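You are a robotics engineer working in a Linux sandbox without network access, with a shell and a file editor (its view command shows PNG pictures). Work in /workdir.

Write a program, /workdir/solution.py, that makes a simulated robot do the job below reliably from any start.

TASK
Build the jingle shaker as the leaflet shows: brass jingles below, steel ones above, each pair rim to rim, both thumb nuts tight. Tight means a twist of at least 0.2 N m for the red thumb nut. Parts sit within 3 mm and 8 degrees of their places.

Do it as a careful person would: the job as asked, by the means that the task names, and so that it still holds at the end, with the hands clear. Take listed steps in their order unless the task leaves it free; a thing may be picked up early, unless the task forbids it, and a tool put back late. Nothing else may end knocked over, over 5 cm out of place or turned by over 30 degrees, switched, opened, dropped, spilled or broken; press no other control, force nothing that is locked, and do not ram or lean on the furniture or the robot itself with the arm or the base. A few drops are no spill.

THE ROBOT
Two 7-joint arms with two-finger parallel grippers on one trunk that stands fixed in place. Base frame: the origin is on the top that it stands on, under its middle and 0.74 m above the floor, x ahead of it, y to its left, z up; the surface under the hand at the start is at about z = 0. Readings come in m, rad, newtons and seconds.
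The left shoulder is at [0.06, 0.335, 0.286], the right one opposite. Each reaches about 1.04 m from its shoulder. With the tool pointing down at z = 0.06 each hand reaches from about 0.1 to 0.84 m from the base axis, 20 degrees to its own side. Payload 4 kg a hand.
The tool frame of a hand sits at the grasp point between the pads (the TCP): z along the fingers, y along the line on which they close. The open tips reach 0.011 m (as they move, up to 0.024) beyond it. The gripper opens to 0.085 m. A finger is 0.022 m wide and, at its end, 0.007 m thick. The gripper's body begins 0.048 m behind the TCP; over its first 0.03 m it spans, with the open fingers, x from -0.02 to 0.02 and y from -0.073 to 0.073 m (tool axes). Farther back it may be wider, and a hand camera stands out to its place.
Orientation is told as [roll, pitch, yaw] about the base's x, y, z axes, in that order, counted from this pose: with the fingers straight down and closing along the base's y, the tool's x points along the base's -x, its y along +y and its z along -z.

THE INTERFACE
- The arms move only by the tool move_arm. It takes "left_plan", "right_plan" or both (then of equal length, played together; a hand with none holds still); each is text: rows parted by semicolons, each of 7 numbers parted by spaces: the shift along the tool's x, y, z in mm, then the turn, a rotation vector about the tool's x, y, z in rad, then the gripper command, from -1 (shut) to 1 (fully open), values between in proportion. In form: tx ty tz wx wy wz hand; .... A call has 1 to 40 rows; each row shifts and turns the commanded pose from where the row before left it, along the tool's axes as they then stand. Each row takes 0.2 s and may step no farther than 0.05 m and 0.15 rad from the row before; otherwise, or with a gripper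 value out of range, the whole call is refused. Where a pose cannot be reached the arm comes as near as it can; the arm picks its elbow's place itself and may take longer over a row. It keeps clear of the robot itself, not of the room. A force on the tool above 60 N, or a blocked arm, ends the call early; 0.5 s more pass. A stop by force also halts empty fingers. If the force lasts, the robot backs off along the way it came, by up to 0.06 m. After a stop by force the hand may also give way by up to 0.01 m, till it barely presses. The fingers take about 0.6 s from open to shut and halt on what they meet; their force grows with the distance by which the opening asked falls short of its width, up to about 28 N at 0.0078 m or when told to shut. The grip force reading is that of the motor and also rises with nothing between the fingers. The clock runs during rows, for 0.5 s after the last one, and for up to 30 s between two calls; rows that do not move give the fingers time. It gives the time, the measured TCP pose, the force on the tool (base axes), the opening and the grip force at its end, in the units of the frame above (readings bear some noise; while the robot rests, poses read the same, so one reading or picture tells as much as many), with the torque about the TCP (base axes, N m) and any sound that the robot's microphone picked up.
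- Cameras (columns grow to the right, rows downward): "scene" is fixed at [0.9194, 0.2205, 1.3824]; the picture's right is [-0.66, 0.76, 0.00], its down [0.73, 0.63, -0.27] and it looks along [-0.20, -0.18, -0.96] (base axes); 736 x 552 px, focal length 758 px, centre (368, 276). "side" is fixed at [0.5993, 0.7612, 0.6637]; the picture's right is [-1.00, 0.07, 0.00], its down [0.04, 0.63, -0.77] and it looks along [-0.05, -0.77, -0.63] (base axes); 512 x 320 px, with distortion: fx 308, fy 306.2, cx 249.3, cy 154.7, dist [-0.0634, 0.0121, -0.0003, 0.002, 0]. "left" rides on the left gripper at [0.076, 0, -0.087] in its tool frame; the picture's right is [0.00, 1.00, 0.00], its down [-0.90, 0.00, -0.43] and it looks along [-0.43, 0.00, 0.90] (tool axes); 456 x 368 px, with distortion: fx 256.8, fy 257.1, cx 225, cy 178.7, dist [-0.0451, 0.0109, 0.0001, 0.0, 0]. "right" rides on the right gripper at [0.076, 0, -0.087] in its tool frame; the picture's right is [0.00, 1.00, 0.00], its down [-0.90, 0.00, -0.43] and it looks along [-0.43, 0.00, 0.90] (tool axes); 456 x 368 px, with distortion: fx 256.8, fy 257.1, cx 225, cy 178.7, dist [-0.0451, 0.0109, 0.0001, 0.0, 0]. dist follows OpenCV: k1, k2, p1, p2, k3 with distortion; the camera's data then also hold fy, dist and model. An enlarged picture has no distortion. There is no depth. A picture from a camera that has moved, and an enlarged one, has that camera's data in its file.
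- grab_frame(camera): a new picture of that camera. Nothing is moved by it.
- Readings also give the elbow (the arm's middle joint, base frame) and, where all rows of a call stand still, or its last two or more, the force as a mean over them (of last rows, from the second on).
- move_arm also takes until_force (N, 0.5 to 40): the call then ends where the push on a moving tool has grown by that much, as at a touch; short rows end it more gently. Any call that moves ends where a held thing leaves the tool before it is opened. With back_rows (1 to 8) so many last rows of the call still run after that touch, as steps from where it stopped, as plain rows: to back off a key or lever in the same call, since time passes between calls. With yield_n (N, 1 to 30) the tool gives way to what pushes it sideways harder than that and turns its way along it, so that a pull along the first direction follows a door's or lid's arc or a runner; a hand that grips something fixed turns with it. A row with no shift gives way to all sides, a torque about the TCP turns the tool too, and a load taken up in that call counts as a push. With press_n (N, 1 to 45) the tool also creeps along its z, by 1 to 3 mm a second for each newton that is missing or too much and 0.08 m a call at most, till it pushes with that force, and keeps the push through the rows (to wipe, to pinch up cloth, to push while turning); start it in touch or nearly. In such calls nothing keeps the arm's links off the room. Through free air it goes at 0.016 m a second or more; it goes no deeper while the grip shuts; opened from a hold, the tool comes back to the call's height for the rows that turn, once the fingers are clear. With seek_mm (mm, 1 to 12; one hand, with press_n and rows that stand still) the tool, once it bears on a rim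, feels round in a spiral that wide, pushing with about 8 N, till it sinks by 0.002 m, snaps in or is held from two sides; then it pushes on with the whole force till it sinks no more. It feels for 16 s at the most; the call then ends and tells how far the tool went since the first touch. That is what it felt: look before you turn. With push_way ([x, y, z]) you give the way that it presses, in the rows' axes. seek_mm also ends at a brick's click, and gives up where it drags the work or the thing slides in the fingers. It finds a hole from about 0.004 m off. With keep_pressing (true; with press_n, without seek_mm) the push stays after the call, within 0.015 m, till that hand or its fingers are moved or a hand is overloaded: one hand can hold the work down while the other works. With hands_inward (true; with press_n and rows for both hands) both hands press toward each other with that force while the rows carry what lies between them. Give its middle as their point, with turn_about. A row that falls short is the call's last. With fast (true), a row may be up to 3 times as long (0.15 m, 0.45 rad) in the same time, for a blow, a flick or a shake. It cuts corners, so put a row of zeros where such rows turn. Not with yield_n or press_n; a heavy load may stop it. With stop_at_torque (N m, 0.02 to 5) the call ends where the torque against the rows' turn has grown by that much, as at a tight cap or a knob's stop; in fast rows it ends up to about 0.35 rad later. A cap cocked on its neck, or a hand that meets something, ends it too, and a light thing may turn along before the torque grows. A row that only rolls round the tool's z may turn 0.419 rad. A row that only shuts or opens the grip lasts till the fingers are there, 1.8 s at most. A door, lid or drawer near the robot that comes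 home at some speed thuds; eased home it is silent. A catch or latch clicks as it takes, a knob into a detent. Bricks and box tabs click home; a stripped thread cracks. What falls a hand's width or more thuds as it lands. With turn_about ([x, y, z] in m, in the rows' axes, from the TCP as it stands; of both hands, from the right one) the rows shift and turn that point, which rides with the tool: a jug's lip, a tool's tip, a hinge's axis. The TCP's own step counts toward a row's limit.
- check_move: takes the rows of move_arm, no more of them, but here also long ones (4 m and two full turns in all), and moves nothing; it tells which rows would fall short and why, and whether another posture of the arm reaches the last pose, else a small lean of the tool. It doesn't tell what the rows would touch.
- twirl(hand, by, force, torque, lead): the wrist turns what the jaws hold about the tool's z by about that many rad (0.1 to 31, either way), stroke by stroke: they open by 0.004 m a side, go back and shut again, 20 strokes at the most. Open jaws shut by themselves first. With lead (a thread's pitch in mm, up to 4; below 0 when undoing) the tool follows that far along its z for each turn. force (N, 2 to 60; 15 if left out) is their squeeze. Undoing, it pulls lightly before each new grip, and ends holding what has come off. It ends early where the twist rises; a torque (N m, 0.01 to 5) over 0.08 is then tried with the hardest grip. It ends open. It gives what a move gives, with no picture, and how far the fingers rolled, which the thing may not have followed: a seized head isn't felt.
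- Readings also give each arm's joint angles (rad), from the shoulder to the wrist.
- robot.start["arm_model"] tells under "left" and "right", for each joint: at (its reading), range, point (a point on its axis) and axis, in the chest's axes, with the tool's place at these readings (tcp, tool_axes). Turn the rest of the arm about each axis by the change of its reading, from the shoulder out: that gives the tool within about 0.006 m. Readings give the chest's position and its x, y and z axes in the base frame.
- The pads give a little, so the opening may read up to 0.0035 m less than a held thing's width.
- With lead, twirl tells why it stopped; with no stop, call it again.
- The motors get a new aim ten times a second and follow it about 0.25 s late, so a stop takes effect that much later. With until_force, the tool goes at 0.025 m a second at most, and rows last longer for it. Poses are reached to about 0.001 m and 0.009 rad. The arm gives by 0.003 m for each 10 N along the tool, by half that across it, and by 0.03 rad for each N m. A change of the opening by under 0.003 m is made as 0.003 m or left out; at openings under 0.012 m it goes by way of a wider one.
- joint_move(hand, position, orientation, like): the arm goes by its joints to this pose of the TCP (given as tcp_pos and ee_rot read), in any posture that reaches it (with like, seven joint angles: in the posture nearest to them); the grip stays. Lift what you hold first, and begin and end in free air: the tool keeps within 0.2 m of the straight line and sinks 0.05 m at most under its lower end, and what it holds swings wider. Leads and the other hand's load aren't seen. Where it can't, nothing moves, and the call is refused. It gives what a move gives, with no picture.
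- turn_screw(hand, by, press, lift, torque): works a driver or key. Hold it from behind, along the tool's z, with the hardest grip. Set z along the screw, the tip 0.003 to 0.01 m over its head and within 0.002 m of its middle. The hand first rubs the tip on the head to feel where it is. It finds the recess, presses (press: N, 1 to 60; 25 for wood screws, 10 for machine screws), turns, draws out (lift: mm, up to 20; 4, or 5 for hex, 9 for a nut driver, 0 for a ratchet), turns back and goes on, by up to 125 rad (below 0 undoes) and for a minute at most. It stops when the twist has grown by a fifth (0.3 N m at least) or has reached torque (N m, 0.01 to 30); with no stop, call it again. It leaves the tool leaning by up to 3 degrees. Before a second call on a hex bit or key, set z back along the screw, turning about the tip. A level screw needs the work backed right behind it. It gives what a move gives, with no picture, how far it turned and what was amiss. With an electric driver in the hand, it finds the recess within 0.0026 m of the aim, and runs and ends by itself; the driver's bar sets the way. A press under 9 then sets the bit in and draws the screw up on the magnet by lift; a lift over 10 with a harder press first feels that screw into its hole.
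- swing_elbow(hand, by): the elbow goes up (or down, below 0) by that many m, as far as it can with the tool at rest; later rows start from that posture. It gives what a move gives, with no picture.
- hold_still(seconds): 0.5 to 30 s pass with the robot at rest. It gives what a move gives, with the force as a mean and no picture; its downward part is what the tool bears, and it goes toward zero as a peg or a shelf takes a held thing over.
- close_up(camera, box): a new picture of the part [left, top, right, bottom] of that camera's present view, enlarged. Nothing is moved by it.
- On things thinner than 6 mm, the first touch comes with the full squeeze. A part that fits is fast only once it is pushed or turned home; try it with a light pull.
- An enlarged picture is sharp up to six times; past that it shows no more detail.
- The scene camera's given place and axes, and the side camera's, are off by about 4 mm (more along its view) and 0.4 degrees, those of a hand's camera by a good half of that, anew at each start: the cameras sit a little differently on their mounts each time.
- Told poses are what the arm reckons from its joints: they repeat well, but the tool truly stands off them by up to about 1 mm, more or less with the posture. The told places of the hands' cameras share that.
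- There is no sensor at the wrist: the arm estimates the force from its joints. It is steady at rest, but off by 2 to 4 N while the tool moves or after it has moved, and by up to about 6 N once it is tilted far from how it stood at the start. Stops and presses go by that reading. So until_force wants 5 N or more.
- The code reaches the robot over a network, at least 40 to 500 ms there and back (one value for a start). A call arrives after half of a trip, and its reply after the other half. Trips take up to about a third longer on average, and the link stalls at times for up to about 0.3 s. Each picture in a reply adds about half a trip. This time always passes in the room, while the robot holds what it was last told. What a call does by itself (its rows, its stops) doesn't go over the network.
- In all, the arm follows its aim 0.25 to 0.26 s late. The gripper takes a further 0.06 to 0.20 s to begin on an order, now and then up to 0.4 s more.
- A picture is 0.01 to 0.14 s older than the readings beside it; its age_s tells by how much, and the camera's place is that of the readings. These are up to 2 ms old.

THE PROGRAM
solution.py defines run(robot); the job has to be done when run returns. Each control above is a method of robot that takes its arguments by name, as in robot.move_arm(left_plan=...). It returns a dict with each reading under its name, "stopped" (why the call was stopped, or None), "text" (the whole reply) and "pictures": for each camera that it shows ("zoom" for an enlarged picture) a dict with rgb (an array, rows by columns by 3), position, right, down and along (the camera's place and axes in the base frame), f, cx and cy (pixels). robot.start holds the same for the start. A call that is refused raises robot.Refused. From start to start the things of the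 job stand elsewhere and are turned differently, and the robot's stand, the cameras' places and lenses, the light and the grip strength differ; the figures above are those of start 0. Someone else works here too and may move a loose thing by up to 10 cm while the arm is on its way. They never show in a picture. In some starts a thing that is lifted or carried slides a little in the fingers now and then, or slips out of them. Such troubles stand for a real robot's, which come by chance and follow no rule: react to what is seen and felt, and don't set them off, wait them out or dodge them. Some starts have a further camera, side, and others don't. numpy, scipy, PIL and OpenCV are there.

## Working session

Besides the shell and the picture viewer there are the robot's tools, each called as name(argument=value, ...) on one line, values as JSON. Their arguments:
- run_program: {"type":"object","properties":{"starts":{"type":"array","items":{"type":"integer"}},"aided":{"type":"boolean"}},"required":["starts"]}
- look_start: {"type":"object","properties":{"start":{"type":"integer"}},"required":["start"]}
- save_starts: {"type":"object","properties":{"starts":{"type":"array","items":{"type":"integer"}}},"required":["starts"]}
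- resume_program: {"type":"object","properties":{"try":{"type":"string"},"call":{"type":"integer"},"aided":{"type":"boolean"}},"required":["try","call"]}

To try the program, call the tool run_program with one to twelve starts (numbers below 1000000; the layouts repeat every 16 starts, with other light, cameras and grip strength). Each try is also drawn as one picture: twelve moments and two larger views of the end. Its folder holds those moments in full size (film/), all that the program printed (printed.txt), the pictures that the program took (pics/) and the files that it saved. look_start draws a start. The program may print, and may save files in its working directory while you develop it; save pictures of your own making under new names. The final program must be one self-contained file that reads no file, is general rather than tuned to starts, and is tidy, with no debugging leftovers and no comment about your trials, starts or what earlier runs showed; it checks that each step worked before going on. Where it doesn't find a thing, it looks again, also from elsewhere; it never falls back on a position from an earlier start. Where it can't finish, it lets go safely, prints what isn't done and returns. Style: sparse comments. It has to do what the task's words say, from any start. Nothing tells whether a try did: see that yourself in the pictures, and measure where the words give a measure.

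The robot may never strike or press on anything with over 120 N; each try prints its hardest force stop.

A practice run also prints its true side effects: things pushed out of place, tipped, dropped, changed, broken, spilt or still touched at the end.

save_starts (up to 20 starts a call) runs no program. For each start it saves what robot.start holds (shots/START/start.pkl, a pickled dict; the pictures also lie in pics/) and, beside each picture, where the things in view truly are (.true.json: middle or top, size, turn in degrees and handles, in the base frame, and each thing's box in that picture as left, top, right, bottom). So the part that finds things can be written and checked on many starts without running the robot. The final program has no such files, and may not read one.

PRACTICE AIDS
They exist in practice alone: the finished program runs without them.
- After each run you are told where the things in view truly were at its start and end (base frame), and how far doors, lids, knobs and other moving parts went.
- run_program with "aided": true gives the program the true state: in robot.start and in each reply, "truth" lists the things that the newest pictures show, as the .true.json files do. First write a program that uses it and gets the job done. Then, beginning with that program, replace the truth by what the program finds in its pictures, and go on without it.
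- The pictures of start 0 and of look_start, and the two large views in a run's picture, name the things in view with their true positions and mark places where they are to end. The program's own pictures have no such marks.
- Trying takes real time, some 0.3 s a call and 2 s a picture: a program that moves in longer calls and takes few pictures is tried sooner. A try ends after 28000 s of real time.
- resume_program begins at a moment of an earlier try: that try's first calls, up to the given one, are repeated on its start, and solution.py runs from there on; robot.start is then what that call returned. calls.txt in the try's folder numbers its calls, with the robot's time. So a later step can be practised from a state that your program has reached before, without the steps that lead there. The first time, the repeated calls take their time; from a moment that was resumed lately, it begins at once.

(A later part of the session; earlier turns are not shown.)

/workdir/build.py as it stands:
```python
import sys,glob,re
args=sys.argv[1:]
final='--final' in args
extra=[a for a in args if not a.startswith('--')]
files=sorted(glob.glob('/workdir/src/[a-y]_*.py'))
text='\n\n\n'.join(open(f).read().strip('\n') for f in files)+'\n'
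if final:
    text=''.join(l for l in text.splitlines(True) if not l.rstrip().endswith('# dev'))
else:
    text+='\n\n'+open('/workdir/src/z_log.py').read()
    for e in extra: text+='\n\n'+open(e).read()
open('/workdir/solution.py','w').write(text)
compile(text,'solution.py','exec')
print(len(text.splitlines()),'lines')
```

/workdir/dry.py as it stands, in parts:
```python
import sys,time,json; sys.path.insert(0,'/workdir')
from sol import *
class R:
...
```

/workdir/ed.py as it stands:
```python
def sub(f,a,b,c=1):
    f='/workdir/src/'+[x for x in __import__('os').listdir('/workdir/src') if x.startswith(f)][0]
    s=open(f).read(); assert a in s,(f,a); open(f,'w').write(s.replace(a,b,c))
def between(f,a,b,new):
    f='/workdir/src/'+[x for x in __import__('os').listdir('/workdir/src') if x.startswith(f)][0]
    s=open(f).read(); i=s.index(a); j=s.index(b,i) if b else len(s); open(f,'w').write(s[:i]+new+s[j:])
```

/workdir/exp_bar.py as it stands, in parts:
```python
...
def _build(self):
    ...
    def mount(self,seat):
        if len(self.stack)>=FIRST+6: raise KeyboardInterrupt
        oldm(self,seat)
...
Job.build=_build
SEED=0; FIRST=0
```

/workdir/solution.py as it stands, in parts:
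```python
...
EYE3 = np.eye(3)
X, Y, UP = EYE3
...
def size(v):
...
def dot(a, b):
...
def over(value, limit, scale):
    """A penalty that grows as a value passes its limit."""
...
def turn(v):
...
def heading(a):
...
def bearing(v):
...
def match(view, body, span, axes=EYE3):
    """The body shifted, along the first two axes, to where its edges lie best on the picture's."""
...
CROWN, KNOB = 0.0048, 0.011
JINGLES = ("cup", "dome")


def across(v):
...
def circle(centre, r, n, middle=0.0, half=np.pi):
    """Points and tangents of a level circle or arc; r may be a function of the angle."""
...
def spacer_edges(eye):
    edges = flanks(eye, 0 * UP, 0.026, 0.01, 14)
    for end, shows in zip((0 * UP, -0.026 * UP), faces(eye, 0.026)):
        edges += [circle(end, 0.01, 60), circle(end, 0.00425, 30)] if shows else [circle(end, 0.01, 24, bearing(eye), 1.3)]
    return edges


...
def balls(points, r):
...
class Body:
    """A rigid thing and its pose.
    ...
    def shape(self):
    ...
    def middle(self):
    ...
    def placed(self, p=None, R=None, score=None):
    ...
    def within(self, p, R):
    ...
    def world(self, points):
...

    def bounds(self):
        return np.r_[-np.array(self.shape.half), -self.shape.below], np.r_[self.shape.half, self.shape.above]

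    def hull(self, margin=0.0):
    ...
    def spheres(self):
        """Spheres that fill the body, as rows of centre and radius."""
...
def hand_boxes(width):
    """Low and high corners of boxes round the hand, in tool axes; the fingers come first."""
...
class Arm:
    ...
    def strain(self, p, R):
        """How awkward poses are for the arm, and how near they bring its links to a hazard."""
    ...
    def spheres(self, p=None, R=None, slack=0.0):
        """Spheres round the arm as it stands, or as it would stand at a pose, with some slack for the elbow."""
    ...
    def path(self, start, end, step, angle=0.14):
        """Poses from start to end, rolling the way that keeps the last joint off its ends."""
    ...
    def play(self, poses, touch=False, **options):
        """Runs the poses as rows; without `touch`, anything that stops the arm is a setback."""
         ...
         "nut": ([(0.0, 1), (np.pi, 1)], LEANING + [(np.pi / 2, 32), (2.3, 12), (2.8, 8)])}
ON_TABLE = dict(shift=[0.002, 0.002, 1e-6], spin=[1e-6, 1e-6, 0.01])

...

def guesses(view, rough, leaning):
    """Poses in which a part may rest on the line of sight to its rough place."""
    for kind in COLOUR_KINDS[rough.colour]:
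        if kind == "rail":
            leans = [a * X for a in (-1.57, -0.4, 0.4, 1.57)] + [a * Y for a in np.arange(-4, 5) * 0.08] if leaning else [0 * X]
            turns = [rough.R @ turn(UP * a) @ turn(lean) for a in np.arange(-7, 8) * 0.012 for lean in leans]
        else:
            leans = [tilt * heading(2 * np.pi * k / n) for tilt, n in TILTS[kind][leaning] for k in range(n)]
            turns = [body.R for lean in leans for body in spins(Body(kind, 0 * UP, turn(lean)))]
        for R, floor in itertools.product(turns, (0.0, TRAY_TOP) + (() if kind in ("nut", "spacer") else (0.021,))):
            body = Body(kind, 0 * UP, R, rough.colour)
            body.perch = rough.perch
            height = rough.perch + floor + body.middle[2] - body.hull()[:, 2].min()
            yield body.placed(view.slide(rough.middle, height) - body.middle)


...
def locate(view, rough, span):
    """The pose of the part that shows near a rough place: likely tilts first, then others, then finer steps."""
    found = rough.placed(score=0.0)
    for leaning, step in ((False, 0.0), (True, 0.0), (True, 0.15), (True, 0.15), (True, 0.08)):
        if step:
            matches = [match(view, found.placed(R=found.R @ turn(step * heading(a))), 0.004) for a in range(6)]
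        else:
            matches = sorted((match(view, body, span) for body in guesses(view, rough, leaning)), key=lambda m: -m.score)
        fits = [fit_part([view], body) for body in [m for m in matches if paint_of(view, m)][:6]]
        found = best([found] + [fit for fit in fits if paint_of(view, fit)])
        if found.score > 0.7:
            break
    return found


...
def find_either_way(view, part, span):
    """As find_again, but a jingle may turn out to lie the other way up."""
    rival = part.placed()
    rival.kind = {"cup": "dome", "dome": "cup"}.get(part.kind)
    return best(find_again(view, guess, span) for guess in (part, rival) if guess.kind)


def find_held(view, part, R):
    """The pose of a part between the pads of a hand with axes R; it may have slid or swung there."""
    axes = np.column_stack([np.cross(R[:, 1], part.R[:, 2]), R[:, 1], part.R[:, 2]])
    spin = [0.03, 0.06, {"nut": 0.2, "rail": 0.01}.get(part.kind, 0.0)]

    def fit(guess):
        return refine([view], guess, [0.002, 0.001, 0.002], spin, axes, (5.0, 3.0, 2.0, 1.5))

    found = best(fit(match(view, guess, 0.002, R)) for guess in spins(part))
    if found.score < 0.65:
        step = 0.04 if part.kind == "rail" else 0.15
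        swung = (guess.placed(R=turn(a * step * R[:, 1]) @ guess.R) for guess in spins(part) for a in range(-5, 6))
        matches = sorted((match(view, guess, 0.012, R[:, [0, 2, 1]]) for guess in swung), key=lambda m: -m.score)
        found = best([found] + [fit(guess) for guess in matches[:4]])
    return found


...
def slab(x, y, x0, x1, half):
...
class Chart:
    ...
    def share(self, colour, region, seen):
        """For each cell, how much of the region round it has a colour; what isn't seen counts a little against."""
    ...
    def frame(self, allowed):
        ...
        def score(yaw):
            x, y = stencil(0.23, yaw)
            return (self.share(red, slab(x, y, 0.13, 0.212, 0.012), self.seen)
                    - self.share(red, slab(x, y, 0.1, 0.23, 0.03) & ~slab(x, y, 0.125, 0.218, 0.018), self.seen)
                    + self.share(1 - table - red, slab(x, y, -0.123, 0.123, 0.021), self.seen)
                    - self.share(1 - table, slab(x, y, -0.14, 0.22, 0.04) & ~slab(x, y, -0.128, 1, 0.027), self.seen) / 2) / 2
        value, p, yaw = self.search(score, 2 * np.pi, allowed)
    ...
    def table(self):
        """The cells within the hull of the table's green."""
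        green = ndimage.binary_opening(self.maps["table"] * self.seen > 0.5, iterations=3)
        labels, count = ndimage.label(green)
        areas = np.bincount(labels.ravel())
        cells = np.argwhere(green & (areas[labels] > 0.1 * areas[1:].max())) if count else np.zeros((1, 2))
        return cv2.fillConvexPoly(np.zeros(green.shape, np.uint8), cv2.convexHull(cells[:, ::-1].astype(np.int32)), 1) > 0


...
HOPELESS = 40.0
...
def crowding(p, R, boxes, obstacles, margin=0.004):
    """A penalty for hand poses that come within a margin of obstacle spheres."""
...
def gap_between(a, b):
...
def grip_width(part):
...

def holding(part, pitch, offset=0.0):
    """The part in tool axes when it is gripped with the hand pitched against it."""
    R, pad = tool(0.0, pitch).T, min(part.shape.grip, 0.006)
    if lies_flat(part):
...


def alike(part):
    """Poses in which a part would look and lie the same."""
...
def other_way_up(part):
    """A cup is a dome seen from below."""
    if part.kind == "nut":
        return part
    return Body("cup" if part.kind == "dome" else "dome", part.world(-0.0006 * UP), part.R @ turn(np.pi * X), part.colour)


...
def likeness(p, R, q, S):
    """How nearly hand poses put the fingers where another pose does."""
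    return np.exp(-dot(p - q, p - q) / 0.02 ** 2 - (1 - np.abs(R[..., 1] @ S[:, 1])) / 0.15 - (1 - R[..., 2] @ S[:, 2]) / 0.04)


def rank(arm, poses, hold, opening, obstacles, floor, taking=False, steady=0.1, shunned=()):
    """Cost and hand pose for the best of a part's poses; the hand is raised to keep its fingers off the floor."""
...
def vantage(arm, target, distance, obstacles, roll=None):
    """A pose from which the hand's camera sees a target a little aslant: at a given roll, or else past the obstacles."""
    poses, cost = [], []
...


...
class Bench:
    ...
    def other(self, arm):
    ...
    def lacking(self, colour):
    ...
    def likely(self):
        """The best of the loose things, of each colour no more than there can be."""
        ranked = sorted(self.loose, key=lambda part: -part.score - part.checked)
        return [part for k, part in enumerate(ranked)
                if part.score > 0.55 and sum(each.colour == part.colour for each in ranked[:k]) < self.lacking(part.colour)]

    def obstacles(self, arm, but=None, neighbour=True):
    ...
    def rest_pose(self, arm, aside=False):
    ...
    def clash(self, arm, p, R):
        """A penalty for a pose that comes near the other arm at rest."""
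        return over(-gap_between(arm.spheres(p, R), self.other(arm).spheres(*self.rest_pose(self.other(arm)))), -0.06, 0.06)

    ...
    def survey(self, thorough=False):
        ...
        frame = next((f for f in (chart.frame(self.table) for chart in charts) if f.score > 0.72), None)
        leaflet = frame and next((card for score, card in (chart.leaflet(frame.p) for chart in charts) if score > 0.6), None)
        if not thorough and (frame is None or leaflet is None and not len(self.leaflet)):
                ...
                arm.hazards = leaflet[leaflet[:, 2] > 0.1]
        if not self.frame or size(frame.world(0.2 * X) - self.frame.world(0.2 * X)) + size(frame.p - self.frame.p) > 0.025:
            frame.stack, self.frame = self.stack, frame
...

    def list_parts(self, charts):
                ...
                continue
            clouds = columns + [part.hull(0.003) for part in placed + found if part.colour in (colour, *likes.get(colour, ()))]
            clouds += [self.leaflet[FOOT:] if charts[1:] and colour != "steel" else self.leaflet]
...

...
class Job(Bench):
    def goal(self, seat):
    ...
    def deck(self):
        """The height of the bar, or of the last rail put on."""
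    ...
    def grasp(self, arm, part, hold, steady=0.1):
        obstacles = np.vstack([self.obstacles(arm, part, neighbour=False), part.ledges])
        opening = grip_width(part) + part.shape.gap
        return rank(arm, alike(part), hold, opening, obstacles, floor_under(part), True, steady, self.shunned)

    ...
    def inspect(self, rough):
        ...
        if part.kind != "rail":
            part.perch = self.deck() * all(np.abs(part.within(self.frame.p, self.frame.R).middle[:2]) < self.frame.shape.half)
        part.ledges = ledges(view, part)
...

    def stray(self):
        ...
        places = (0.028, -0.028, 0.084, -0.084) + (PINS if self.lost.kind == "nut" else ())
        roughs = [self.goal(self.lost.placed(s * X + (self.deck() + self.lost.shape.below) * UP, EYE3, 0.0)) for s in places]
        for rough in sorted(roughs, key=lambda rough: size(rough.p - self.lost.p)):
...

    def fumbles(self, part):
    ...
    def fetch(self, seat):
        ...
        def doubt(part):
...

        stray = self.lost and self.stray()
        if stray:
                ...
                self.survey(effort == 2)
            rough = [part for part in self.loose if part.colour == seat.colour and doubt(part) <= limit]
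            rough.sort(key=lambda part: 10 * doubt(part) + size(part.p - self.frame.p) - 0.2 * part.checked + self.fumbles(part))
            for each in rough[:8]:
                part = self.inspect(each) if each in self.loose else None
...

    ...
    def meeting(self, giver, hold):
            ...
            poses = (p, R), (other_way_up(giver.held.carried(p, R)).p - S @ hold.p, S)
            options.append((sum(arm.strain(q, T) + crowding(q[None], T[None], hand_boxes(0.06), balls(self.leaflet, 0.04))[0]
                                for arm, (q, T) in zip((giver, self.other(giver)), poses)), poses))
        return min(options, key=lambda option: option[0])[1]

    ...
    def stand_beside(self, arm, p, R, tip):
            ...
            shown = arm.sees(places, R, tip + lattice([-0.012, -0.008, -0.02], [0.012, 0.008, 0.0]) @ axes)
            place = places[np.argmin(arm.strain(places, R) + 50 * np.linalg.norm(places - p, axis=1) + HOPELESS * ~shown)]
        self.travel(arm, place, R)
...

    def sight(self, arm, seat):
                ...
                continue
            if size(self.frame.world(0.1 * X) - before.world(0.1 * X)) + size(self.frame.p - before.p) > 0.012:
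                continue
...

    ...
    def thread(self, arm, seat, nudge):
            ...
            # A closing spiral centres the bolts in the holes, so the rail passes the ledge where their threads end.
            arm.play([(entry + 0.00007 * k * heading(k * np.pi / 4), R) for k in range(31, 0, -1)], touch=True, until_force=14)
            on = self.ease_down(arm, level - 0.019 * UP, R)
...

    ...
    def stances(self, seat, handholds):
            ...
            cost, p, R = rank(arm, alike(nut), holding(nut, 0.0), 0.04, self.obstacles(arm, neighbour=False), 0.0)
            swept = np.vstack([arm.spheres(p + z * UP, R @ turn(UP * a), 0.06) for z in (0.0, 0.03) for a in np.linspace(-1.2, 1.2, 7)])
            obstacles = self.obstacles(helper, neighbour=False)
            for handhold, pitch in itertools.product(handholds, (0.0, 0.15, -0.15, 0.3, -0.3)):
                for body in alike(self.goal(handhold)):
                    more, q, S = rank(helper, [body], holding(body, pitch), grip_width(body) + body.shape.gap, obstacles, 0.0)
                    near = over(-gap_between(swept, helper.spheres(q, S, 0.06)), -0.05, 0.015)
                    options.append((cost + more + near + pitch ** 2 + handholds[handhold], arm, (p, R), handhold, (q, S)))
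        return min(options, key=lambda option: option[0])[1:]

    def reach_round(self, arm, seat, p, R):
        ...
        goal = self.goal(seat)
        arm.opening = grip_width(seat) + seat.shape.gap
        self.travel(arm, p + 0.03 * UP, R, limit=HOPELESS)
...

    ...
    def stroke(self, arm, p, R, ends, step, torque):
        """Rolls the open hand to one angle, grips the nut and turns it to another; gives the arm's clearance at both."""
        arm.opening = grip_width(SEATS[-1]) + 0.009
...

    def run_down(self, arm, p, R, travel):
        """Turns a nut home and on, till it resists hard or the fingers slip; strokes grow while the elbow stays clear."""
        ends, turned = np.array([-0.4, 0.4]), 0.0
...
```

```bash
cd /workdir && cat > /tmp/e3.py <<'E'
import sys; sys.path.insert(0,'/workdir')
from ed import *
sub('c_','''        edges += [circle(end, 0.01, 60), circle(end, 0.00425, 30)] if shows else [circle(end, 0.01, 24, bearing(eye), 1.3)]
''','''        near_side = circle(end, 0.01, 24, bearing(eye), 1.3)
        edges += [circle(end, 0.01, 60), circle(end, 0.00425, 30)] if shows else [near_side]
''')
sub('e_','''            leans = [a * X for a in (-1.57, -0.4, 0.4, 1.57)] + [a * Y for a in np.arange(-4, 5) * 0.08] if leaning else [0 * X]
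            turns = [rough.R @ turn(UP * a) @ turn(lean) for a in np.arange(-7, 8) * 0.012 for lean in leans]
''','''            turns = [rough.R @ turn(UP * 0.012 * k) @ turn(lean) for k in range(-7, 8) for lean in RAIL_LEANS[leaning]]
''')
sub('e_','''ON_TABLE =''','''RAIL_LEANS = [0 * X], [a * X for a in (-1.57, -0.4, 0.4, 1.57)] + [0.08 * k * Y for k in range(-4, 5)]
ON_TABLE =''')
sub('e_','''def guesses(''','''def ranked(bodies):
    return sorted(bodies, key=lambda body: -body.score)


def guesses(''')
sub('e_','''sorted((match(view, body, span) for body in guesses(view, rough, leaning)), key=lambda m: -m.score)''','''ranked(match(view, body, span) for body in guesses(view, rough, leaning))''')
sub('e_','''sorted((match(view, guess, 0.012, R[:, [0, 2, 1]]) for guess in swung), key=lambda m: -m.score)''','''ranked(match(view, guess, 0.012, R[:, [0, 2, 1]]) for guess in swung)''')
sub('f_','''            return (self.share(red, slab(x, y, 0.13, 0.212, 0.012), self.seen)''','''            around = slab(x, y, -0.14, 0.22, 0.04) & ~slab(x, y, -0.128, 1, 0.027)
            return (self.share(red, slab(x, y, 0.13, 0.212, 0.012), self.seen)''')
sub('f_','''self.share(1 - table, slab(x, y, -0.14, 0.22, 0.04) & ~slab(x, y, -0.128, 1, 0.027), self.seen)''','''self.share(1 - table, around, self.seen)''')
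sub('f_','''        return cv2.fillConvexPoly(np.zeros(green.shape, np.uint8), cv2.convexHull(cells[:, ::-1].astype(np.int32)), 1) > 0''',
'''        hull = cv2.convexHull(cells[:, ::-1].astype(np.int32))
        return cv2.fillConvexPoly(np.zeros(green.shape, np.uint8), hull, 1) > 0''')
sub('g_','''    return Body("cup" if part.kind == "dome" else "dome", part.world''','''    return Body(REVERSE[part.kind], part.world''')
sub('e_','''{"cup": "dome", "dome": "cup"}.get(part.kind)''','''REVERSE.get(part.kind)''')
sub('c_','''JINGLES = ("cup", "dome")
''','''JINGLES = ("cup", "dome")
REVERSE = {"cup": "dome", "dome": "cup"}
''')
sub('g_','''    return np.exp(-dot(p - q, p - q) / 0.02 ** 2 - (1 - np.abs(R[..., 1] @ S[:, 1])) / 0.15 - (1 - R[..., 2] @ S[:, 2]) / 0.04)''',
'''    rolled, leaned = 1 - np.abs(R[..., 1] @ S[:, 1]), 1 - R[..., 2] @ S[:, 2]
    return np.exp(-dot(p - q, p - q) / 0.02 ** 2 - rolled / 0.15 - leaned / 0.04)''')
sub('g_','''at a given roll, or else past the obstacles.''','''at a given roll, or past the obstacles.''')
sub('h_','''        ranked = sorted(self.loose, key=lambda part: -part.score - part.checked)
        return [part for k, part in enumerate(ranked)
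                if part.score > 0.55 and sum(each.colour == part.colour for each in ranked[:k]) < self.lacking(part.colour)]''',
'''        parts = sorted(self.loose, key=lambda part: -part.score - part.checked)
        return [part for k, part in enumerate(parts) if part.score > 0.55
                and sum(each.colour == part.colour for each in parts[:k]) < self.lacking(part.colour)]''')
sub('h_','''        return over(-gap_between(arm.spheres(p, R), self.other(arm).spheres(*self.rest_pose(self.other(arm)))), -0.06, 0.06)''',
'''        other = self.other(arm)
        return over(-gap_between(arm.spheres(p, R), other.spheres(*self.rest_pose(other))), -0.06, 0.06)''')
sub('h_','''        leaflet = frame and next((card for score, card in (chart.leaflet(frame.p) for chart in charts) if score > 0.6), None)''',
'''        cards = (chart.leaflet(frame.p) for chart in charts if frame)
        leaflet = next((card for score, card in cards if score > 0.6), None)''')
sub('h_','''        if not self.frame or size(frame.world(0.2 * X) - self.frame.world(0.2 * X)) + size(frame.p - self.frame.p) > 0.025:''',
'''        if not self.frame or frame.moved_from(self.frame, 0.2) > 0.025:''')
sub('i_','''            if size(self.frame.world(0.1 * X) - before.world(0.1 * X)) + size(self.frame.p - before.p) > 0.012:''',
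'''            if self.frame.moved_from(before, 0.1) > 0.012:''')
sub('c_','''    def bounds(self):''','''    def moved_from(self, other, length):
        """How far the origin and a point along the x axis have moved, added up."""
        return size(self.p - other.p) + size(self.world(length * X) - other.world(length * X))

    def bounds(self):''')
sub('h_','''            clouds = columns + [part.hull(0.003) for part in placed + found if part.colour in (colour, *likes.get(colour, ()))]''',
'''            similar = (colour, *likes.get(colour, ()))
            clouds = columns + [part.hull(0.003) for part in placed + found if part.colour in similar]''')
sub('i_','''            part.perch = self.deck() * all(np.abs(part.within(self.frame.p, self.frame.R).middle[:2]) < self.frame.shape.half)''',
'''            on_frame = all(np.abs(part.within(self.frame.p, self.frame.R).middle[:2]) < self.frame.shape.half)
            part.perch = self.deck() if on_frame else 0.0''')
sub('i_','''        roughs = [self.goal(self.lost.placed(s * X + (self.deck() + self.lost.shape.below) * UP, EYE3, 0.0)) for s in places]''',
'''        height = self.deck() + self.lost.shape.below
        roughs = [self.goal(self.lost.placed(s * X + height * UP, EYE3, 0.0)) for s in places]''')
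sub('i_','''            rough = [part for part in self.loose if part.colour == seat.colour and doubt(part) <= limit]
            rough.sort(key=lambda part: 10 * doubt(part) + size(part.p - self.frame.p) - 0.2 * part.checked + self.fumbles(part))
            for each in rough[:8]:''','''            rough = [part for part in self.loose if part.colour == seat.colour and doubt(part) <= limit]
            for each in sorted(rough, key=bother)[:8]:''')
sub('i_','''        stray = self.lost and self.stray()''','''        def bother(part):
            return 10 * doubt(part) + size(part.p - self.frame.p) - 0.2 * part.checked + self.fumbles(part)

        stray = self.lost and self.stray()''')
sub('i_','''            options.append((sum(arm.strain(q, T) + crowding(q[None], T[None], hand_boxes(0.06), balls(self.leaflet, 0.04))[0]
                                for arm, (q, T) in zip((giver, self.other(giver)), poses)), poses))''',
'''            cost = sum(arm.strain(q, T) + crowding(q[None], T[None], hand_boxes(0.06), balls(self.leaflet, 0.04))[0]
                       for arm, (q, T) in zip((giver, self.other(giver)), poses))
            options.append((cost, poses))''')
sub('i_','''            place = places[np.argmin(arm.strain(places, R) + 50 * np.linalg.norm(places - p, axis=1) + HOPELESS * ~shown)]''',
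'''            cost = arm.strain(places, R) + 50 * np.linalg.norm(places - p, axis=1) + HOPELESS * ~shown
            place = places[cost.argmin()]''')
sub('i_','''            arm.play([(entry + 0.00007 * k * heading(k * np.pi / 4), R) for k in range(31, 0, -1)], touch=True, until_force=14)''',
'''            spiral = [(entry + 0.00007 * k * heading(k * np.pi / 4), R) for k in range(31, 0, -1)]
            arm.play(spiral, touch=True, until_force=14)''')
sub('i_','''            swept = np.vstack([arm.spheres(p + z * UP, R @ turn(UP * a), 0.06) for z in (0.0, 0.03) for a in np.linspace(-1.2, 1.2, 7)])''',
'''            swept = np.vstack([arm.spheres(p + z * UP, R @ turn(UP * a), 0.06)
                               for z in (0.0, 0.03) for a in np.linspace(-1.2, 1.2, 7)])''')
sub('i_','''                for body in alike(self.goal(handhold)):
                    more, q, S = rank(helper, [body], holding(body, pitch), grip_width(body) + body.shape.gap, obstacles, 0.0)
''','''                for body in alike(self.goal(handhold)):
                    more, q, S = rank(helper, [body], holding(body, pitch), open_width(body), obstacles, 0.0)
''')
sub('i_','''                    options.append((cost + more + near + pitch ** 2 + handholds[handhold], arm, (p, R), handhold, (q, S)))''',
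'''                    total = cost + more + near + pitch ** 2 + handholds[handhold]
                    options.append((total, arm, (p, R), handhold, (q, S)))''')
sub('g_','''def holding(part''','''def open_width(part):
    return grip_width(part) + part.shape.gap


def holding(part''')
sub('i_','''        opening = grip_width(part) + part.shape.gap
        return rank(arm, alike(part), hold, opening,''','''        return rank(arm, alike(part), hold, open_width(part),''')
sub('i_','grip_width(part) + part.shape.gap','open_width(part)')
sub('i_','grip_width(seat) + seat.shape.gap','open_width(seat)')
sub('i_','''turns it to another; gives the arm's clearance at both.''','''turns it to another; gives the clearance at both.''')
sub('i_','''till it resists hard or the fingers slip; strokes grow while the elbow stays clear.''','''till it resists or the fingers slip; strokes grow while the elbow stays clear.''')
E
python /tmp/e3.py; python build.py --final; awk 'length>120' solution.py; grep -n "shape.gap" solution.py
sed -e 's/SEED=0; FIRST=0/SEED=1; FIRST=9/' -e 's/if len(self.stack)>=FIRST+6: raise KeyboardInterrupt/pass/' exp_bar.py > exp_deck.py; python build.py exp_deck.py; timeout 500 python dry.py "[0]"
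```

```text
1872 lines
942:    return grip_width(part) + part.shape.gap
1971 lines
0 cal [0.1 0.  0.1 0.1 0.1 0.1] c:r0.1 c:r0.1 c:r0.1 d:r0.1 d:r0.0 d:r0.0 s:l0.0 s:l0.2p0.17 r:l0.0 c:r0.0 c:r0.0 c:r0.0 d:r0.0 d:r0.0 d:r0.0 s:l0.0 s:(192)l2.0p1.57>(116)r7.1p1.00>r0.1p0.17 r:l0.0 n:l0.0 n:r0.4p0.17 [(0.063, 'r', 'nut', 0.025, 0.015, 0.054, 0.15), (0.126, 'l', 'rail', 0.011, 0.092, 0.056, -0.15)] t20
```

run_program(starts=[208,210,214,218,220,223])

```text
start 208: the program ran to its end; ended at 1403 s after 970 calls; force stops 0; side effects: none; picture: runs/033_start208/film.png
truly, at the start (base frame, m): shaker frame middle [0.533, -0.05, 0.051], turned -34.0 degrees; brass jingle middle [0.696, -0.418, 0.025], turned -178.0 degrees; brass jingle middle [0.693, -0.342, 0.025], turned -178.0 degrees; brass jingle middle [0.69, -0.266, 0.025], turned -178.0 degrees; brass jingle middle [0.62, -0.421, 0.021], turned -178.0 degrees; brass jingle middle [0.617, -0.345, 0.021], turned -178.0 degrees; brass jingle middle [0.614, -0.269, 0.021], turned -178.0 degrees; shaker spacer middle [0.548, 0.11, 0.013], turned 4.0 degrees; shaker spacer middle [0.622, 0.263, 0.022], turned -174.0 degrees; yellow shaker rail middle [0.507, 0.308, 0.026], turned -174.0 degrees; steel jingle middle [0.544, -0.424, 0.025], turned -178.0 degrees; steel jingle middle [0.541, -0.348, 0.025], turned -178.0 degrees; steel jingle middle [0.538, -0.272, 0.025], turned -178.0 degrees; steel jingle middle [0.468, -0.427, 0.021], turned -178.0 degrees; steel jingle middle [0.465, -0.351, 0.021], turned -178.0 degrees; steel jingle middle [0.462, -0.275, 0.021], turned -178.0 degrees
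truly, at the end (base frame, m): shaker frame middle [0.534, -0.049, 0.051], turned -35.0 degrees; brass jingle middle [0.543, -0.056, 0.021], turned 173.0 degrees; brass jingle middle [0.498, -0.023, 0.021], turned 177.0 degrees; brass jingle middle [0.452, 0.01, 0.021], turned 177.0 degrees; brass jingle middle [0.543, -0.055, 0.026], turned -169.0 degrees; brass jingle middle [0.498, -0.022, 0.026], turned 178.0 degrees; brass jingle middle [0.452, 0.008, 0.026], turned 177.0 degrees; shaker spacer middle [0.409, 0.039, 0.031], turned -2.0 degrees; shaker spacer middle [0.409, 0.039, 0.067], turned -177.0 degrees; yellow shaker rail middle [0.497, -0.024, 0.049], turned 145.0 degrees; steel jingle middle [0.542, -0.056, 0.057], turned 179.0 degrees; steel jingle middle [0.497, -0.024, 0.057], turned 177.0 degrees; steel jingle middle [0.452, 0.009, 0.057], turned 174.0 degrees; steel jingle middle [0.542, -0.056, 0.062], turned 179.0 degrees; steel jingle middle [0.497, -0.024, 0.062], turned 177.0 degrees; steel jingle middle [0.451, 0.008, 0.062], turned 177.0 degrees
Setback: dropped on purpose
Setback: dropped on purpose
The shaker is built and both nuts are tight.

start 210: the program ran to its end; ended at 1660 s after 1012 calls; force stops 0; side effects: none; picture: runs/033_start210/film.png
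truly, at the start (base frame, m): shaker frame middle [0.488, -0.05, 0.051], turned 93.0 degrees; brass jingle middle [0.669, -0.439, 0.025], turned 179.0 degrees; brass jingle middle [0.669, -0.363, 0.025], turned 179.0 degrees; brass jingle middle [0.67, -0.287, 0.025], turned 179.0 degrees; brass jingle middle [0.593, -0.438, 0.021], turned 179.0 degrees; brass jingle middle [0.593, -0.362, 0.021], turned 179.0 degrees; brass jingle middle [0.594, -0.286, 0.021], turned 179.0 degrees; shaker spacer middle [0.648, 0.065, 0.013], turned 114.0 degrees; shaker spacer middle [0.7, 0.336, 0.01], turned 97.0 degrees; yellow shaker rail middle [0.522, 0.293, 0.026], turned -176.0 degrees; steel jingle middle [0.517, -0.437, 0.025], turned 179.0 degrees; steel jingle middle [0.517, -0.361, 0.025], turned 179.0 degrees; steel jingle middle [0.518, -0.285, 0.025], turned 179.0 degrees; steel jingle middle [0.441, -0.436, 0.021], turned 179.0 degrees; steel jingle middle [0.441, -0.36, 0.021], turned 179.0 degrees; steel jingle middle [0.442, -0.284, 0.021], turned 179.0 degrees
truly, at the end (base frame, m): shaker frame middle [0.491, -0.049, 0.051], turned 93.0 degrees; brass jingle middle [0.491, -0.038, 0.021], turned -133.0 degrees; brass jingle middle [0.493, -0.094, 0.021], turned 137.0 degrees; brass jingle middle [0.496, -0.15, 0.021], turned 152.0 degrees; brass jingle middle [0.491, -0.038, 0.026], turned 151.0 degrees; brass jingle middle [0.494, -0.094, 0.026], turned 152.0 degrees; brass jingle middle [0.496, -0.15, 0.026], turned 148.0 degrees; shaker spacer middle [0.488, 0.013, 0.031], turned 101.0 degrees; shaker spacer middle [0.488, 0.013, 0.067], turned 153.0 degrees; yellow shaker rail middle [0.493, -0.094, 0.049], turned 93.0 degrees; steel jingle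 middle [0.491, -0.038, 0.057], turned 145.0 degrees; steel jingle middle [0.493, -0.094, 0.057], turned 142.0 degrees; steel jingle middle [0.496, -0.15, 0.057], turned 154.0 degrees; steel jingle middle [0.491, -0.038, 0.062], turned 136.0 degrees; steel jingle middle [0.493, -0.095, 0.062], turned -178.0 degrees; steel jingle middle [0.496, -0.151, 0.062], turned 145.0 degrees
Setback: dropped on purpose
Setback: the fingers did not close on the cup
Setback: dropped on purpose
The shaker is built and both nuts are tight.

start 214: the program ran to its end; ended at 1536 s after 993 calls; force stops 0; side effects: none; picture: runs/033_start214/film.png
truly, at the start (base frame, m): shaker frame middle [0.458, -0.062, 0.051], turned 32.0 degrees; brass jingle middle [0.581, -0.511, 0.025], turned 174.0 degrees; brass jingle middle [0.59, -0.435, 0.025], turned 174.0 degrees; brass jingle middle [0.598, -0.36, 0.025], turned 174.0 degrees; brass jingle middle [0.506, -0.503, 0.021], turned 174.0 degrees; brass jingle middle [0.514, -0.427, 0.021], turned 174.0 degrees; brass jingle middle [0.522, -0.351, 0.021], turned 174.0 degrees; shaker spacer middle [0.617, 0.078, 0.013], turned -168.0 degrees; shaker spacer middle [0.631, 0.174, 0.022], turned 176.0 degrees; yellow shaker rail middle [0.525, 0.238, 0.026], turned 176.0 degrees; steel jingle middle [0.43, -0.494, 0.025], turned 174.0 degrees; steel jingle middle [0.438, -0.419, 0.025], turned 174.0 degrees; steel jingle middle [0.447, -0.343, 0.025], turned 174.0 degrees; steel jingle middle [0.355, -0.486, 0.021], turned 174.0 degrees; steel jingle middle [0.363, -0.41, 0.021], turned 174.0 degrees; steel jingle middle [0.371, -0.335, 0.021], turned 174.0 degrees
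truly, at the end (base frame, m): shaker frame middle [0.462, -0.064, 0.051], turned 31.0 degrees; brass jingle middle [0.472, -0.059, 0.021], turned 176.0 degrees; brass jingle middle [0.424, -0.087, 0.021], turned 174.0 degrees; brass jingle middle [0.376, -0.116, 0.021], turned 173.0 degrees; brass jingle middle [0.471, -0.06, 0.026], turned -157.0 degrees; brass jingle middle [0.424, -0.088, 0.026], turned 177.0 degrees; brass jingle middle [0.375, -0.117, 0.026], turned 173.0 degrees; shaker spacer middle [0.516, -0.032, 0.031], turned -167.0 degrees; shaker spacer middle [0.516, -0.032, 0.067], turned 177.0 degrees; yellow shaker rail middle [0.424, -0.088, 0.049], turned -149.0 degrees; steel jingle middle [0.471, -0.06, 0.057], turned -171.0 degrees; steel jingle middle [0.423, -0.088, 0.057], turned 177.0 degrees; steel jingle middle [0.376, -0.116, 0.057], turned 122.0 degrees; steel jingle middle [0.471, -0.06, 0.062], turned -168.0 degrees; steel jingle middle [0.424, -0.088, 0.062], turned 178.0 degrees; steel jingle middle [0.376, -0.116, 0.062], turned 174.0 degrees
Setback: dropped on purpose
Setback: dropped on purpose
The shaker is built and both nuts are tight.

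start 218: the program ran to its end; ended at 1652 s after 964 calls; force stops 0; side effects: none; picture: runs/033_start218/film.png
truly, at the start (base frame, m): shaker frame middle [0.434, 0.04, 0.051], turned -147.0 degrees; brass jingle middle [0.828, -0.12, 0.025], turned -128.0 degrees; brass jingle middle [0.769, -0.073, 0.025], turned -128.0 degrees; brass jingle middle [0.709, -0.026, 0.025], turned -128.0 degrees; brass jingle middle [0.781, -0.18, 0.021], turned -128.0 degrees; brass jingle middle [0.722, -0.133, 0.021], turned -128.0 degrees; brass jingle middle [0.662, -0.085, 0.021], turned -128.0 degrees; shaker spacer middle [0.391, 0.225, 0.013], turned 28.0 degrees; shaker spacer middle [0.372, 0.276, 0.022], turned 89.0 degrees; yellow shaker rail middle [0.213, 0.247, 0.026], turned -131.0 degrees; steel jingle middle [0.734, -0.239, 0.025], turned -128.0 degrees; steel jingle middle [0.675, -0.192, 0.025], turned -128.0 degrees; steel jingle middle [0.615, -0.145, 0.025], turned -128.0 degrees; steel jingle middle [0.687, -0.299, 0.021], turned -128.0 degrees; steel jingle middle [0.628, -0.252, 0.021], turned -128.0 degrees; steel jingle middle [0.568, -0.205, 0.021], turned -128.0 degrees
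truly, at the end (base frame, m): shaker frame middle [0.435, 0.041, 0.051], turned -147.0 degrees; brass jingle middle [0.425, 0.035, 0.021], turned -127.0 degrees; brass jingle middle [0.473, 0.065, 0.021], turned -140.0 degrees; brass jingle middle [0.52, 0.094, 0.021], turned -98.0 degrees; brass jingle middle [0.426, 0.034, 0.026], turned -156.0 degrees; brass jingle middle [0.473, 0.065, 0.026], turned -142.0 degrees; brass jingle middle [0.521, 0.094, 0.026], turned -126.0 degrees; shaker spacer middle [0.382, 0.007, 0.031], turned 30.0 degrees; shaker spacer middle [0.565, 0.123, 0.067], turned 91.0 degrees; yellow shaker rail middle [0.474, 0.065, 0.049], turned -147.0 degrees; steel jingle middle [0.426, 0.035, 0.057], turned -124.0 degrees; steel jingle middle [0.473, 0.064, 0.057], turned -52.0 degrees; steel jingle middle [0.52, 0.094, 0.057], turned -127.0 degrees; steel jingle middle [0.426, 0.034, 0.062], turned -125.0 degrees; steel jingle middle [0.474, 0.065, 0.062], turned -125.0 degrees; steel jingle middle [0.521, 0.094, 0.062], turned -130.0 degrees
Setback: dropped on purpose
Setback: dropped on purpose
Setback: the nut is not where it was
The shaker is built and both nuts are tight.

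start 220: the program ran to its end; ended at 1663 s after 1070 calls; force stops 0; side effects: none; picture: runs/033_start220/film.png
truly, at the start (base frame, m): shaker frame middle [0.457, -0.162, 0.051], turned 173.0 degrees; brass jingle middle [0.628, -0.417, 0.025], turned -177.0 degrees; brass jingle middle [0.624, -0.341, 0.025], turned -177.0 degrees; brass jingle middle [0.62, -0.265, 0.025], turned -177.0 degrees; brass jingle middle [0.552, -0.421, 0.021], turned -177.0 degrees; brass jingle middle [0.548, -0.345, 0.021], turned -177.0 degrees; brass jingle middle [0.544, -0.269, 0.021], turned -177.0 degrees; shaker spacer middle [0.63, 0.082, 0.013], turned 132.0 degrees; shaker spacer middle [0.698, 0.188, 0.013], turned -171.0 degrees; yellow shaker rail middle [0.523, 0.297, 0.026], turned 178.0 degrees; steel jingle middle [0.476, -0.424, 0.025], turned -177.0 degrees; steel jingle middle [0.472, -0.349, 0.025], turned -177.0 degrees; steel jingle middle [0.468, -0.273, 0.025], turned -177.0 degrees; steel jingle middle [0.4, -0.428, 0.021], turned -177.0 degrees; steel jingle middle [0.396, -0.352, 0.021], turned -177.0 degrees; steel jingle middle [0.392, -0.276, 0.021], turned -177.0 degrees
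truly, at the end (base frame, m): shaker frame middle [0.459, -0.161, 0.051], turned 173.0 degrees; brass jingle middle [0.448, -0.159, 0.021], turned 176.0 degrees; brass jingle middle [0.503, -0.167, 0.021], turned 172.0 degrees; brass jingle middle [0.559, -0.173, 0.021], turned -177.0 degrees; brass jingle middle [0.448, -0.16, 0.026], turned 175.0 degrees; brass jingle middle [0.504, -0.167, 0.026], turned -169.0 degrees; brass jingle middle [0.559, -0.174, 0.026], turned 176.0 degrees; shaker spacer middle [0.396, -0.154, 0.031], turned 126.0 degrees; shaker spacer middle [0.611, -0.181, 0.067], turned -177.0 degrees; yellow shaker rail middle [0.504, -0.167, 0.049], turned 173.0 degrees; steel jingle middle [0.448, -0.16, 0.057], turned 178.0 degrees; steel jingle middle [0.504, -0.167, 0.057], turned -180.0 degrees; steel jingle middle [0.558, -0.174, 0.057], turned 170.0 degrees; steel jingle middle [0.504, -0.168, 0.062], turned 176.0 degrees; steel jingle middle [0.448, -0.161, 0.062], turned -126.0 degrees; steel jingle middle [0.559, -0.173, 0.062], turned 176.0 degrees
Setback: stopped in row 4 (right hand): the held thing left the tool; the commanded pose is now the measured one
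Setback: dropped on purpose
Setback: dropped on purpose
Setback: stopped in row 3 (right hand): the held thing left the tool; the commanded pose is now the measured one
Setback: stopped in row 7 (right hand): the held thing left the tool; the commanded pose is now the measured one
The shaker is built and both nuts are tight.

start 223: the program ran to its end; ended at 1437 s after 948 calls; force stops 0; side effects: none; picture: runs/033_start223/film.png
truly, at the start (base frame, m): shaker frame middle [0.512, -0.043, 0.051], turned 168.0 degrees; brass jingle middle [0.639, -0.527, 0.025], turned 167.0 degrees; brass jingle middle [0.656, -0.453, 0.025], turned 167.0 degrees; brass jingle middle [0.673, -0.378, 0.025], turned 167.0 degrees; brass jingle middle [0.565, -0.51, 0.021], turned 167.0 degrees; brass jingle middle [0.582, -0.436, 0.021], turned 167.0 degrees; brass jingle middle [0.599, -0.361, 0.021], turned 167.0 degrees; shaker spacer middle [0.583, 0.086, 0.013], turned 72.0 degrees; shaker spacer middle [0.677, 0.147, 0.022], turned 5.0 degrees; yellow shaker rail middle [0.519, 0.249, 0.026], turned -177.0 degrees; steel jingle middle [0.491, -0.493, 0.025], turned 167.0 degrees; steel jingle middle [0.508, -0.419, 0.025], turned 167.0 degrees; steel jingle middle [0.525, -0.344, 0.025], turned 167.0 degrees; steel jingle middle [0.417, -0.476, 0.021], turned 167.0 degrees; steel jingle middle [0.434, -0.402, 0.021], turned 167.0 degrees; steel jingle middle [0.451, -0.328, 0.021], turned 167.0 degrees
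truly, at the end (base frame, m): shaker frame middle [0.514, -0.043, 0.051], turned 166.0 degrees; brass jingle middle [0.504, -0.041, 0.021], turned 170.0 degrees; brass jingle middle [0.558, -0.055, 0.021], turned 167.0 degrees; brass jingle middle [0.613, -0.068, 0.021], turned 169.0 degrees; brass jingle middle [0.504, -0.041, 0.026], turned 163.0 degrees; brass jingle middle [0.559, -0.054, 0.026], turned 176.0 degrees; brass jingle middle [0.613, -0.068, 0.026], turned 169.0 degrees; shaker spacer middle [0.662, -0.08, 0.031], turned 73.0 degrees; shaker spacer middle [0.663, -0.08, 0.067], turned 6.0 degrees; yellow shaker rail middle [0.557, -0.054, 0.049], turned 166.0 degrees; steel jingle middle [0.504, -0.041, 0.057], turned 173.0 degrees; steel jingle middle [0.558, -0.055, 0.057], turned 170.0 degrees; steel jingle middle [0.613, -0.067, 0.057], turned 169.0 degrees; steel jingle middle [0.504, -0.041, 0.062], turned 168.0 degrees; steel jingle middle [0.558, -0.055, 0.062], turned 163.0 degrees; steel jingle middle [0.613, -0.068, 0.062], turned 169.0 degrees
Setback: dropped on purpose
Setback: dropped on purpose
Setback: the nut is not where it was
The shaker is built and both nuts are tight.
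```

```bash
cd /workdir; for s in 208 210 214 218 220 223; do echo "== $s"; awk '/=== SEAT 18/{p=1} p' runs/033_start$s/log.txt | grep -E "TIGHTEN|NOTE|FIT (nut|seat)|Setback" | sed -E 's/  +/ /g' | cut -c1-120; done
```

```text
== 208
 FIT seat #204 nut red score 0.94 [408.4 36.4 110.6] d [-0.2 -0.1 -1.2] tilt 0.2 
 FIT seat #211 nut red score 0.93 [586.7 -85. 110.2] d [ 0.2 0.2 -1.6] tilt 0.6 
=== TIGHTEN t 1076.4
 FIT nut #213 nut red score 0.98 [408.6 36.4 111.3] d [ 0.4 -0.5 -0.5] tilt 0.1 
 FIT nut #214 nut red score 0.94 [586.7 -84.7 110.6] d [ 0.2 0.4 -1.2] tilt 0.4 
NOTE proofs 1 0.0056
 FIT nut #215 nut red score 0.91 [586.3 -84.9 104.6] d [-0.1 0.1 -6. ] tilt 0.4 
NOTE proofs 2 0.0
 FIT nut #216 nut red score 0.94 [585.8 -85.7 104.5] d [-0.6 -0.6 -0.1] tilt 0.6 
=== TIGHTEN t 1234.0
 FIT nut #218 nut red score 0.97 [408.7 37.4 110.9] d [ 0.1 -0.4 -0.4] tilt 0.1 
NOTE proofs 1 0.0059
 FIT nut #219 nut red score 0.96 [409. 37.9 104.3] d [ 0.4 0.1 -6.5] tilt 0.1 
NOTE proofs 2 0.0
 FIT nut #220 nut red score 0.95 [409.8 39. 104.5] d [1.3 1.2 0.1] tilt 0.3 
== 210
 FIT seat #211 nut red score 0.96 [ 500.5 -202.1 110.7] d [ 0.3 0.3 -1.1] tilt 0.4 
 FIT seat #218 nut red score 0.95 [485.4 13.2 111.1] d [-0.1 0.1 -0.7] tilt 0.2 
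=== TIGHTEN t 1303.7
 FIT nut #220 nut red score 0.96 [ 500.5 -202.4 111.1] d [ 0.9 0.9 -0.7] tilt 0.3 
 FIT nut #221 nut red score 0.90 [485. 11.9 110.8] d [ 0.8 -0.1 -1. ] tilt 0.4 
NOTE proofs 1 0.0058
 FIT nut #222 nut red score 0.90 [485. 12.2 105. ] d [ 0.8 0.2 -5.8] tilt 0.4 
NOTE proofs 2 0.0
 FIT nut #223 nut red score 0.90 [486.7 12.6 104.9] d [ 2.5 0.6 -0.1] tilt 0.7 
=== TIGHTEN t 1484.9
 FIT nut #225 nut red score 0.92 [ 500.2 -201.8 110.8] d [ 0.1 0.1 -0.3] tilt 0.4 
NOTE proofs 1 0.0058
 FIT nut #226 nut red score 0.97 [ 499. -201.7 104.8] d [-1.1 0.3 -6. ] tilt 0.4 
NOTE proofs 2 0.0
 FIT nut #227 nut red score 0.94 [ 497.9 -201.8 104.5] d [-2.1 0.2 -0.3] tilt 0.6 
== 214
NOTE wiggle nut 0.0021
 FIT seat #211 nut red score 0.91 [ 330.6 -143.7 110.7] d [ 0.1 -0.8 -1.1] tilt 0.4 
 FIT seat #221 nut red score 0.91 [515.1 -30.6 110.9] d [ 0.2 -0. -0.9] tilt 0.6 
=== TIGHTEN t 1177.3
 FIT nut #223 nut red score 0.96 [ 330.8 -144.2 110.9] d [-0.3 -0.1 -0.9] tilt 0.4 
 FIT nut #224 nut red score 0.91 [515.2 -30.7 111. ] d [ 0.3 0. -0.8] tilt 0.1 
NOTE proofs 1 0.006
 FIT nut #225 nut red score 0.93 [515.6 -31.8 105.1] d [ 0.7 -1. -6. ] tilt 0.1 
NOTE proofs 2 0.0001
 FIT nut #226 nut red score 0.89 [516.3 -32.3 105.4] d [ 1.3 -1.5 0.4] tilt 0.3 
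=== TIGHTEN t 1341.7
 FIT nut #228 nut red score 0.96 [ 330.6 -143.7 111. ] d [-0.4 0.6 0.1] tilt 0.4 
NOTE proofs 1 0.006
 FIT nut #229 nut red score 0.96 [ 330.3 -143. 104.6] d [-0.7 1.3 -6.4] tilt 0.4 
NOTE proofs 2 0.0
 FIT nut #230 nut red score 0.96 [ 330.2 -142.8 104.4] d [-0.9 1.5 -0.2] tilt 0.4 
== 218
Setback: the nut is not where it was
 FIT seat #202 nut red score 0.93 [563. 124.8 110.4] d [ 0.1 0.4 -1.4] tilt 0.6 
 FIT seat #209 nut red score 0.90 [382.2 8. 110.3] d [ 0.5 0.8 -1.5] tilt 0.5 
=== TIGHTEN t 1292.6
 FIT nut #211 nut red score 0.88 [564.1 125.4 111.1] d [ 0.8 1.1 -0.7] tilt 0.4 
 FIT nut #212 nut red score 0.90 [381.9 7.7 110.2] d [ 0.1 0.5 -1.6] tilt 0.3 
NOTE proofs 1 0.0052
 FIT nut #213 nut red score 0.90 [382. 7.4 104.7] d [ 0.2 0.2 -5.5] tilt 0.3 
NOTE proofs 2 0.0
 FIT nut #214 nut red score 0.93 [382.3 6.7 104.3] d [ 0.5 -0.4 -0.4] tilt 0.6 
=== TIGHTEN t 1465.5
 FIT nut #216 nut red score 0.87 [564. 124.7 111.2] d [0. 0.3 0.1] tilt 0.3 
NOTE proofs 1 0.0062
 FIT nut #217 nut red score 0.94 [564.7 123.9 104.4] d [ 0.9 -0.5 -6.8] tilt 0.2 
NOTE proofs 2 0.0
 FIT nut #218 nut red score 0.92 [564.6 123.5 104.3] d [ 0.7 -0.9 -0.1] tilt 0.2 
== 220
Setback: stopped in row 7 (right hand): the held thing left the tool; the commanded pose is now the measured one
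 FIT seat #212 nut red score 0.95 [ 610.6 -179.4 111.3] d [ 0.3 1. -0.5] tilt 0.3 
NOTE meeting 2.5113
 FIT seat #230 nut red score 0.94 [ 396.2 -155.7 111.2] d [ 0.7 -0. -0.6] tilt 0.4 
=== TIGHTEN t 1305.0
 FIT nut #232 nut red score 0.93 [ 610.5 -179.2 111.5] d [ 0.3 0.3 -0.3] tilt 0.3 
 FIT nut #233 nut red score 0.90 [ 395.5 -155.5 110.9] d [ 0.1 0.6 -0.9] tilt 0.2 
NOTE proofs 1 0.0059
 FIT nut #234 nut red score 0.91 [ 395.5 -154.5 104.9] d [ 0. 1.6 -6. ] tilt 0.1 
NOTE proofs 2 0.0
 FIT nut #235 nut red score 0.90 [ 395.9 -154.6 105.1] d [0.5 1.5 0.2] tilt 0.3 
=== TIGHTEN t 1479.3
 FIT nut #237 nut red score 0.93 [ 610.4 -181.6 111.4] d [ 0.2 -0.1 -0.1] tilt 0.3 
NOTE proofs 1 0.0064
 FIT nut #238 nut red score 0.95 [ 610.9 -181. 105.2] d [ 0.8 0.6 -6.2] tilt 0.3 
NOTE proofs 2 0.0002
 FIT nut #239 nut red score 0.94 [ 611.2 -180.1 104.5] d [ 1. 1.5 -0.7] tilt 0.4 
== 223
NOTE caught 197 0.6857 0.5438
 FIT seat #202 nut red score 0.94 [662.2 -76.8 110.9] d [ 0.1 -0.2 -0.9] tilt 0.2 
Setback: the nut is not where it was
 FIT seat #212 nut red score 0.93 [451.2 -31.1 110.7] d [ 0.3 0.3 -1.1] tilt 0.2 
=== TIGHTEN t 1076.1
 FIT nut #214 nut red score 0.95 [662.5 -76.8 110.7] d [ 0.5 0.9 -1.1] tilt 0.4 
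 FIT nut #215 nut red score 0.95 [451.1 -31.2 110.8] d [-0.1 -0.5 -1. ] tilt 0.2 
NOTE proofs 1 0.0058
 FIT nut #216 nut red score 0.95 [452.4 -30.3 104.6] d [ 1.3 0.4 -6.2] tilt 0.1 
NOTE proofs 2 0.0
 FIT nut #217 nut red score 0.90 [452.3 -29.7 104.7] d [1.2 1. 0.1] tilt 0.3 
=== TIGHTEN t 1243.1
 FIT nut #219 nut red score 0.96 [662.9 -79.2 110.9] d [-0.3 -0.1 0.2] tilt 0.3 
NOTE proofs 1 0.0059
 FIT nut #220 nut red score 0.96 [662.8 -79.9 104.4] d [-0.3 -0.8 -6.5] tilt 0.2 
NOTE proofs 2 0.0
 FIT nut #221 nut red score 0.96 [662.9 -80.4 104.3] d [-0.3 -1.3 -0.1] tilt 0.3 
```

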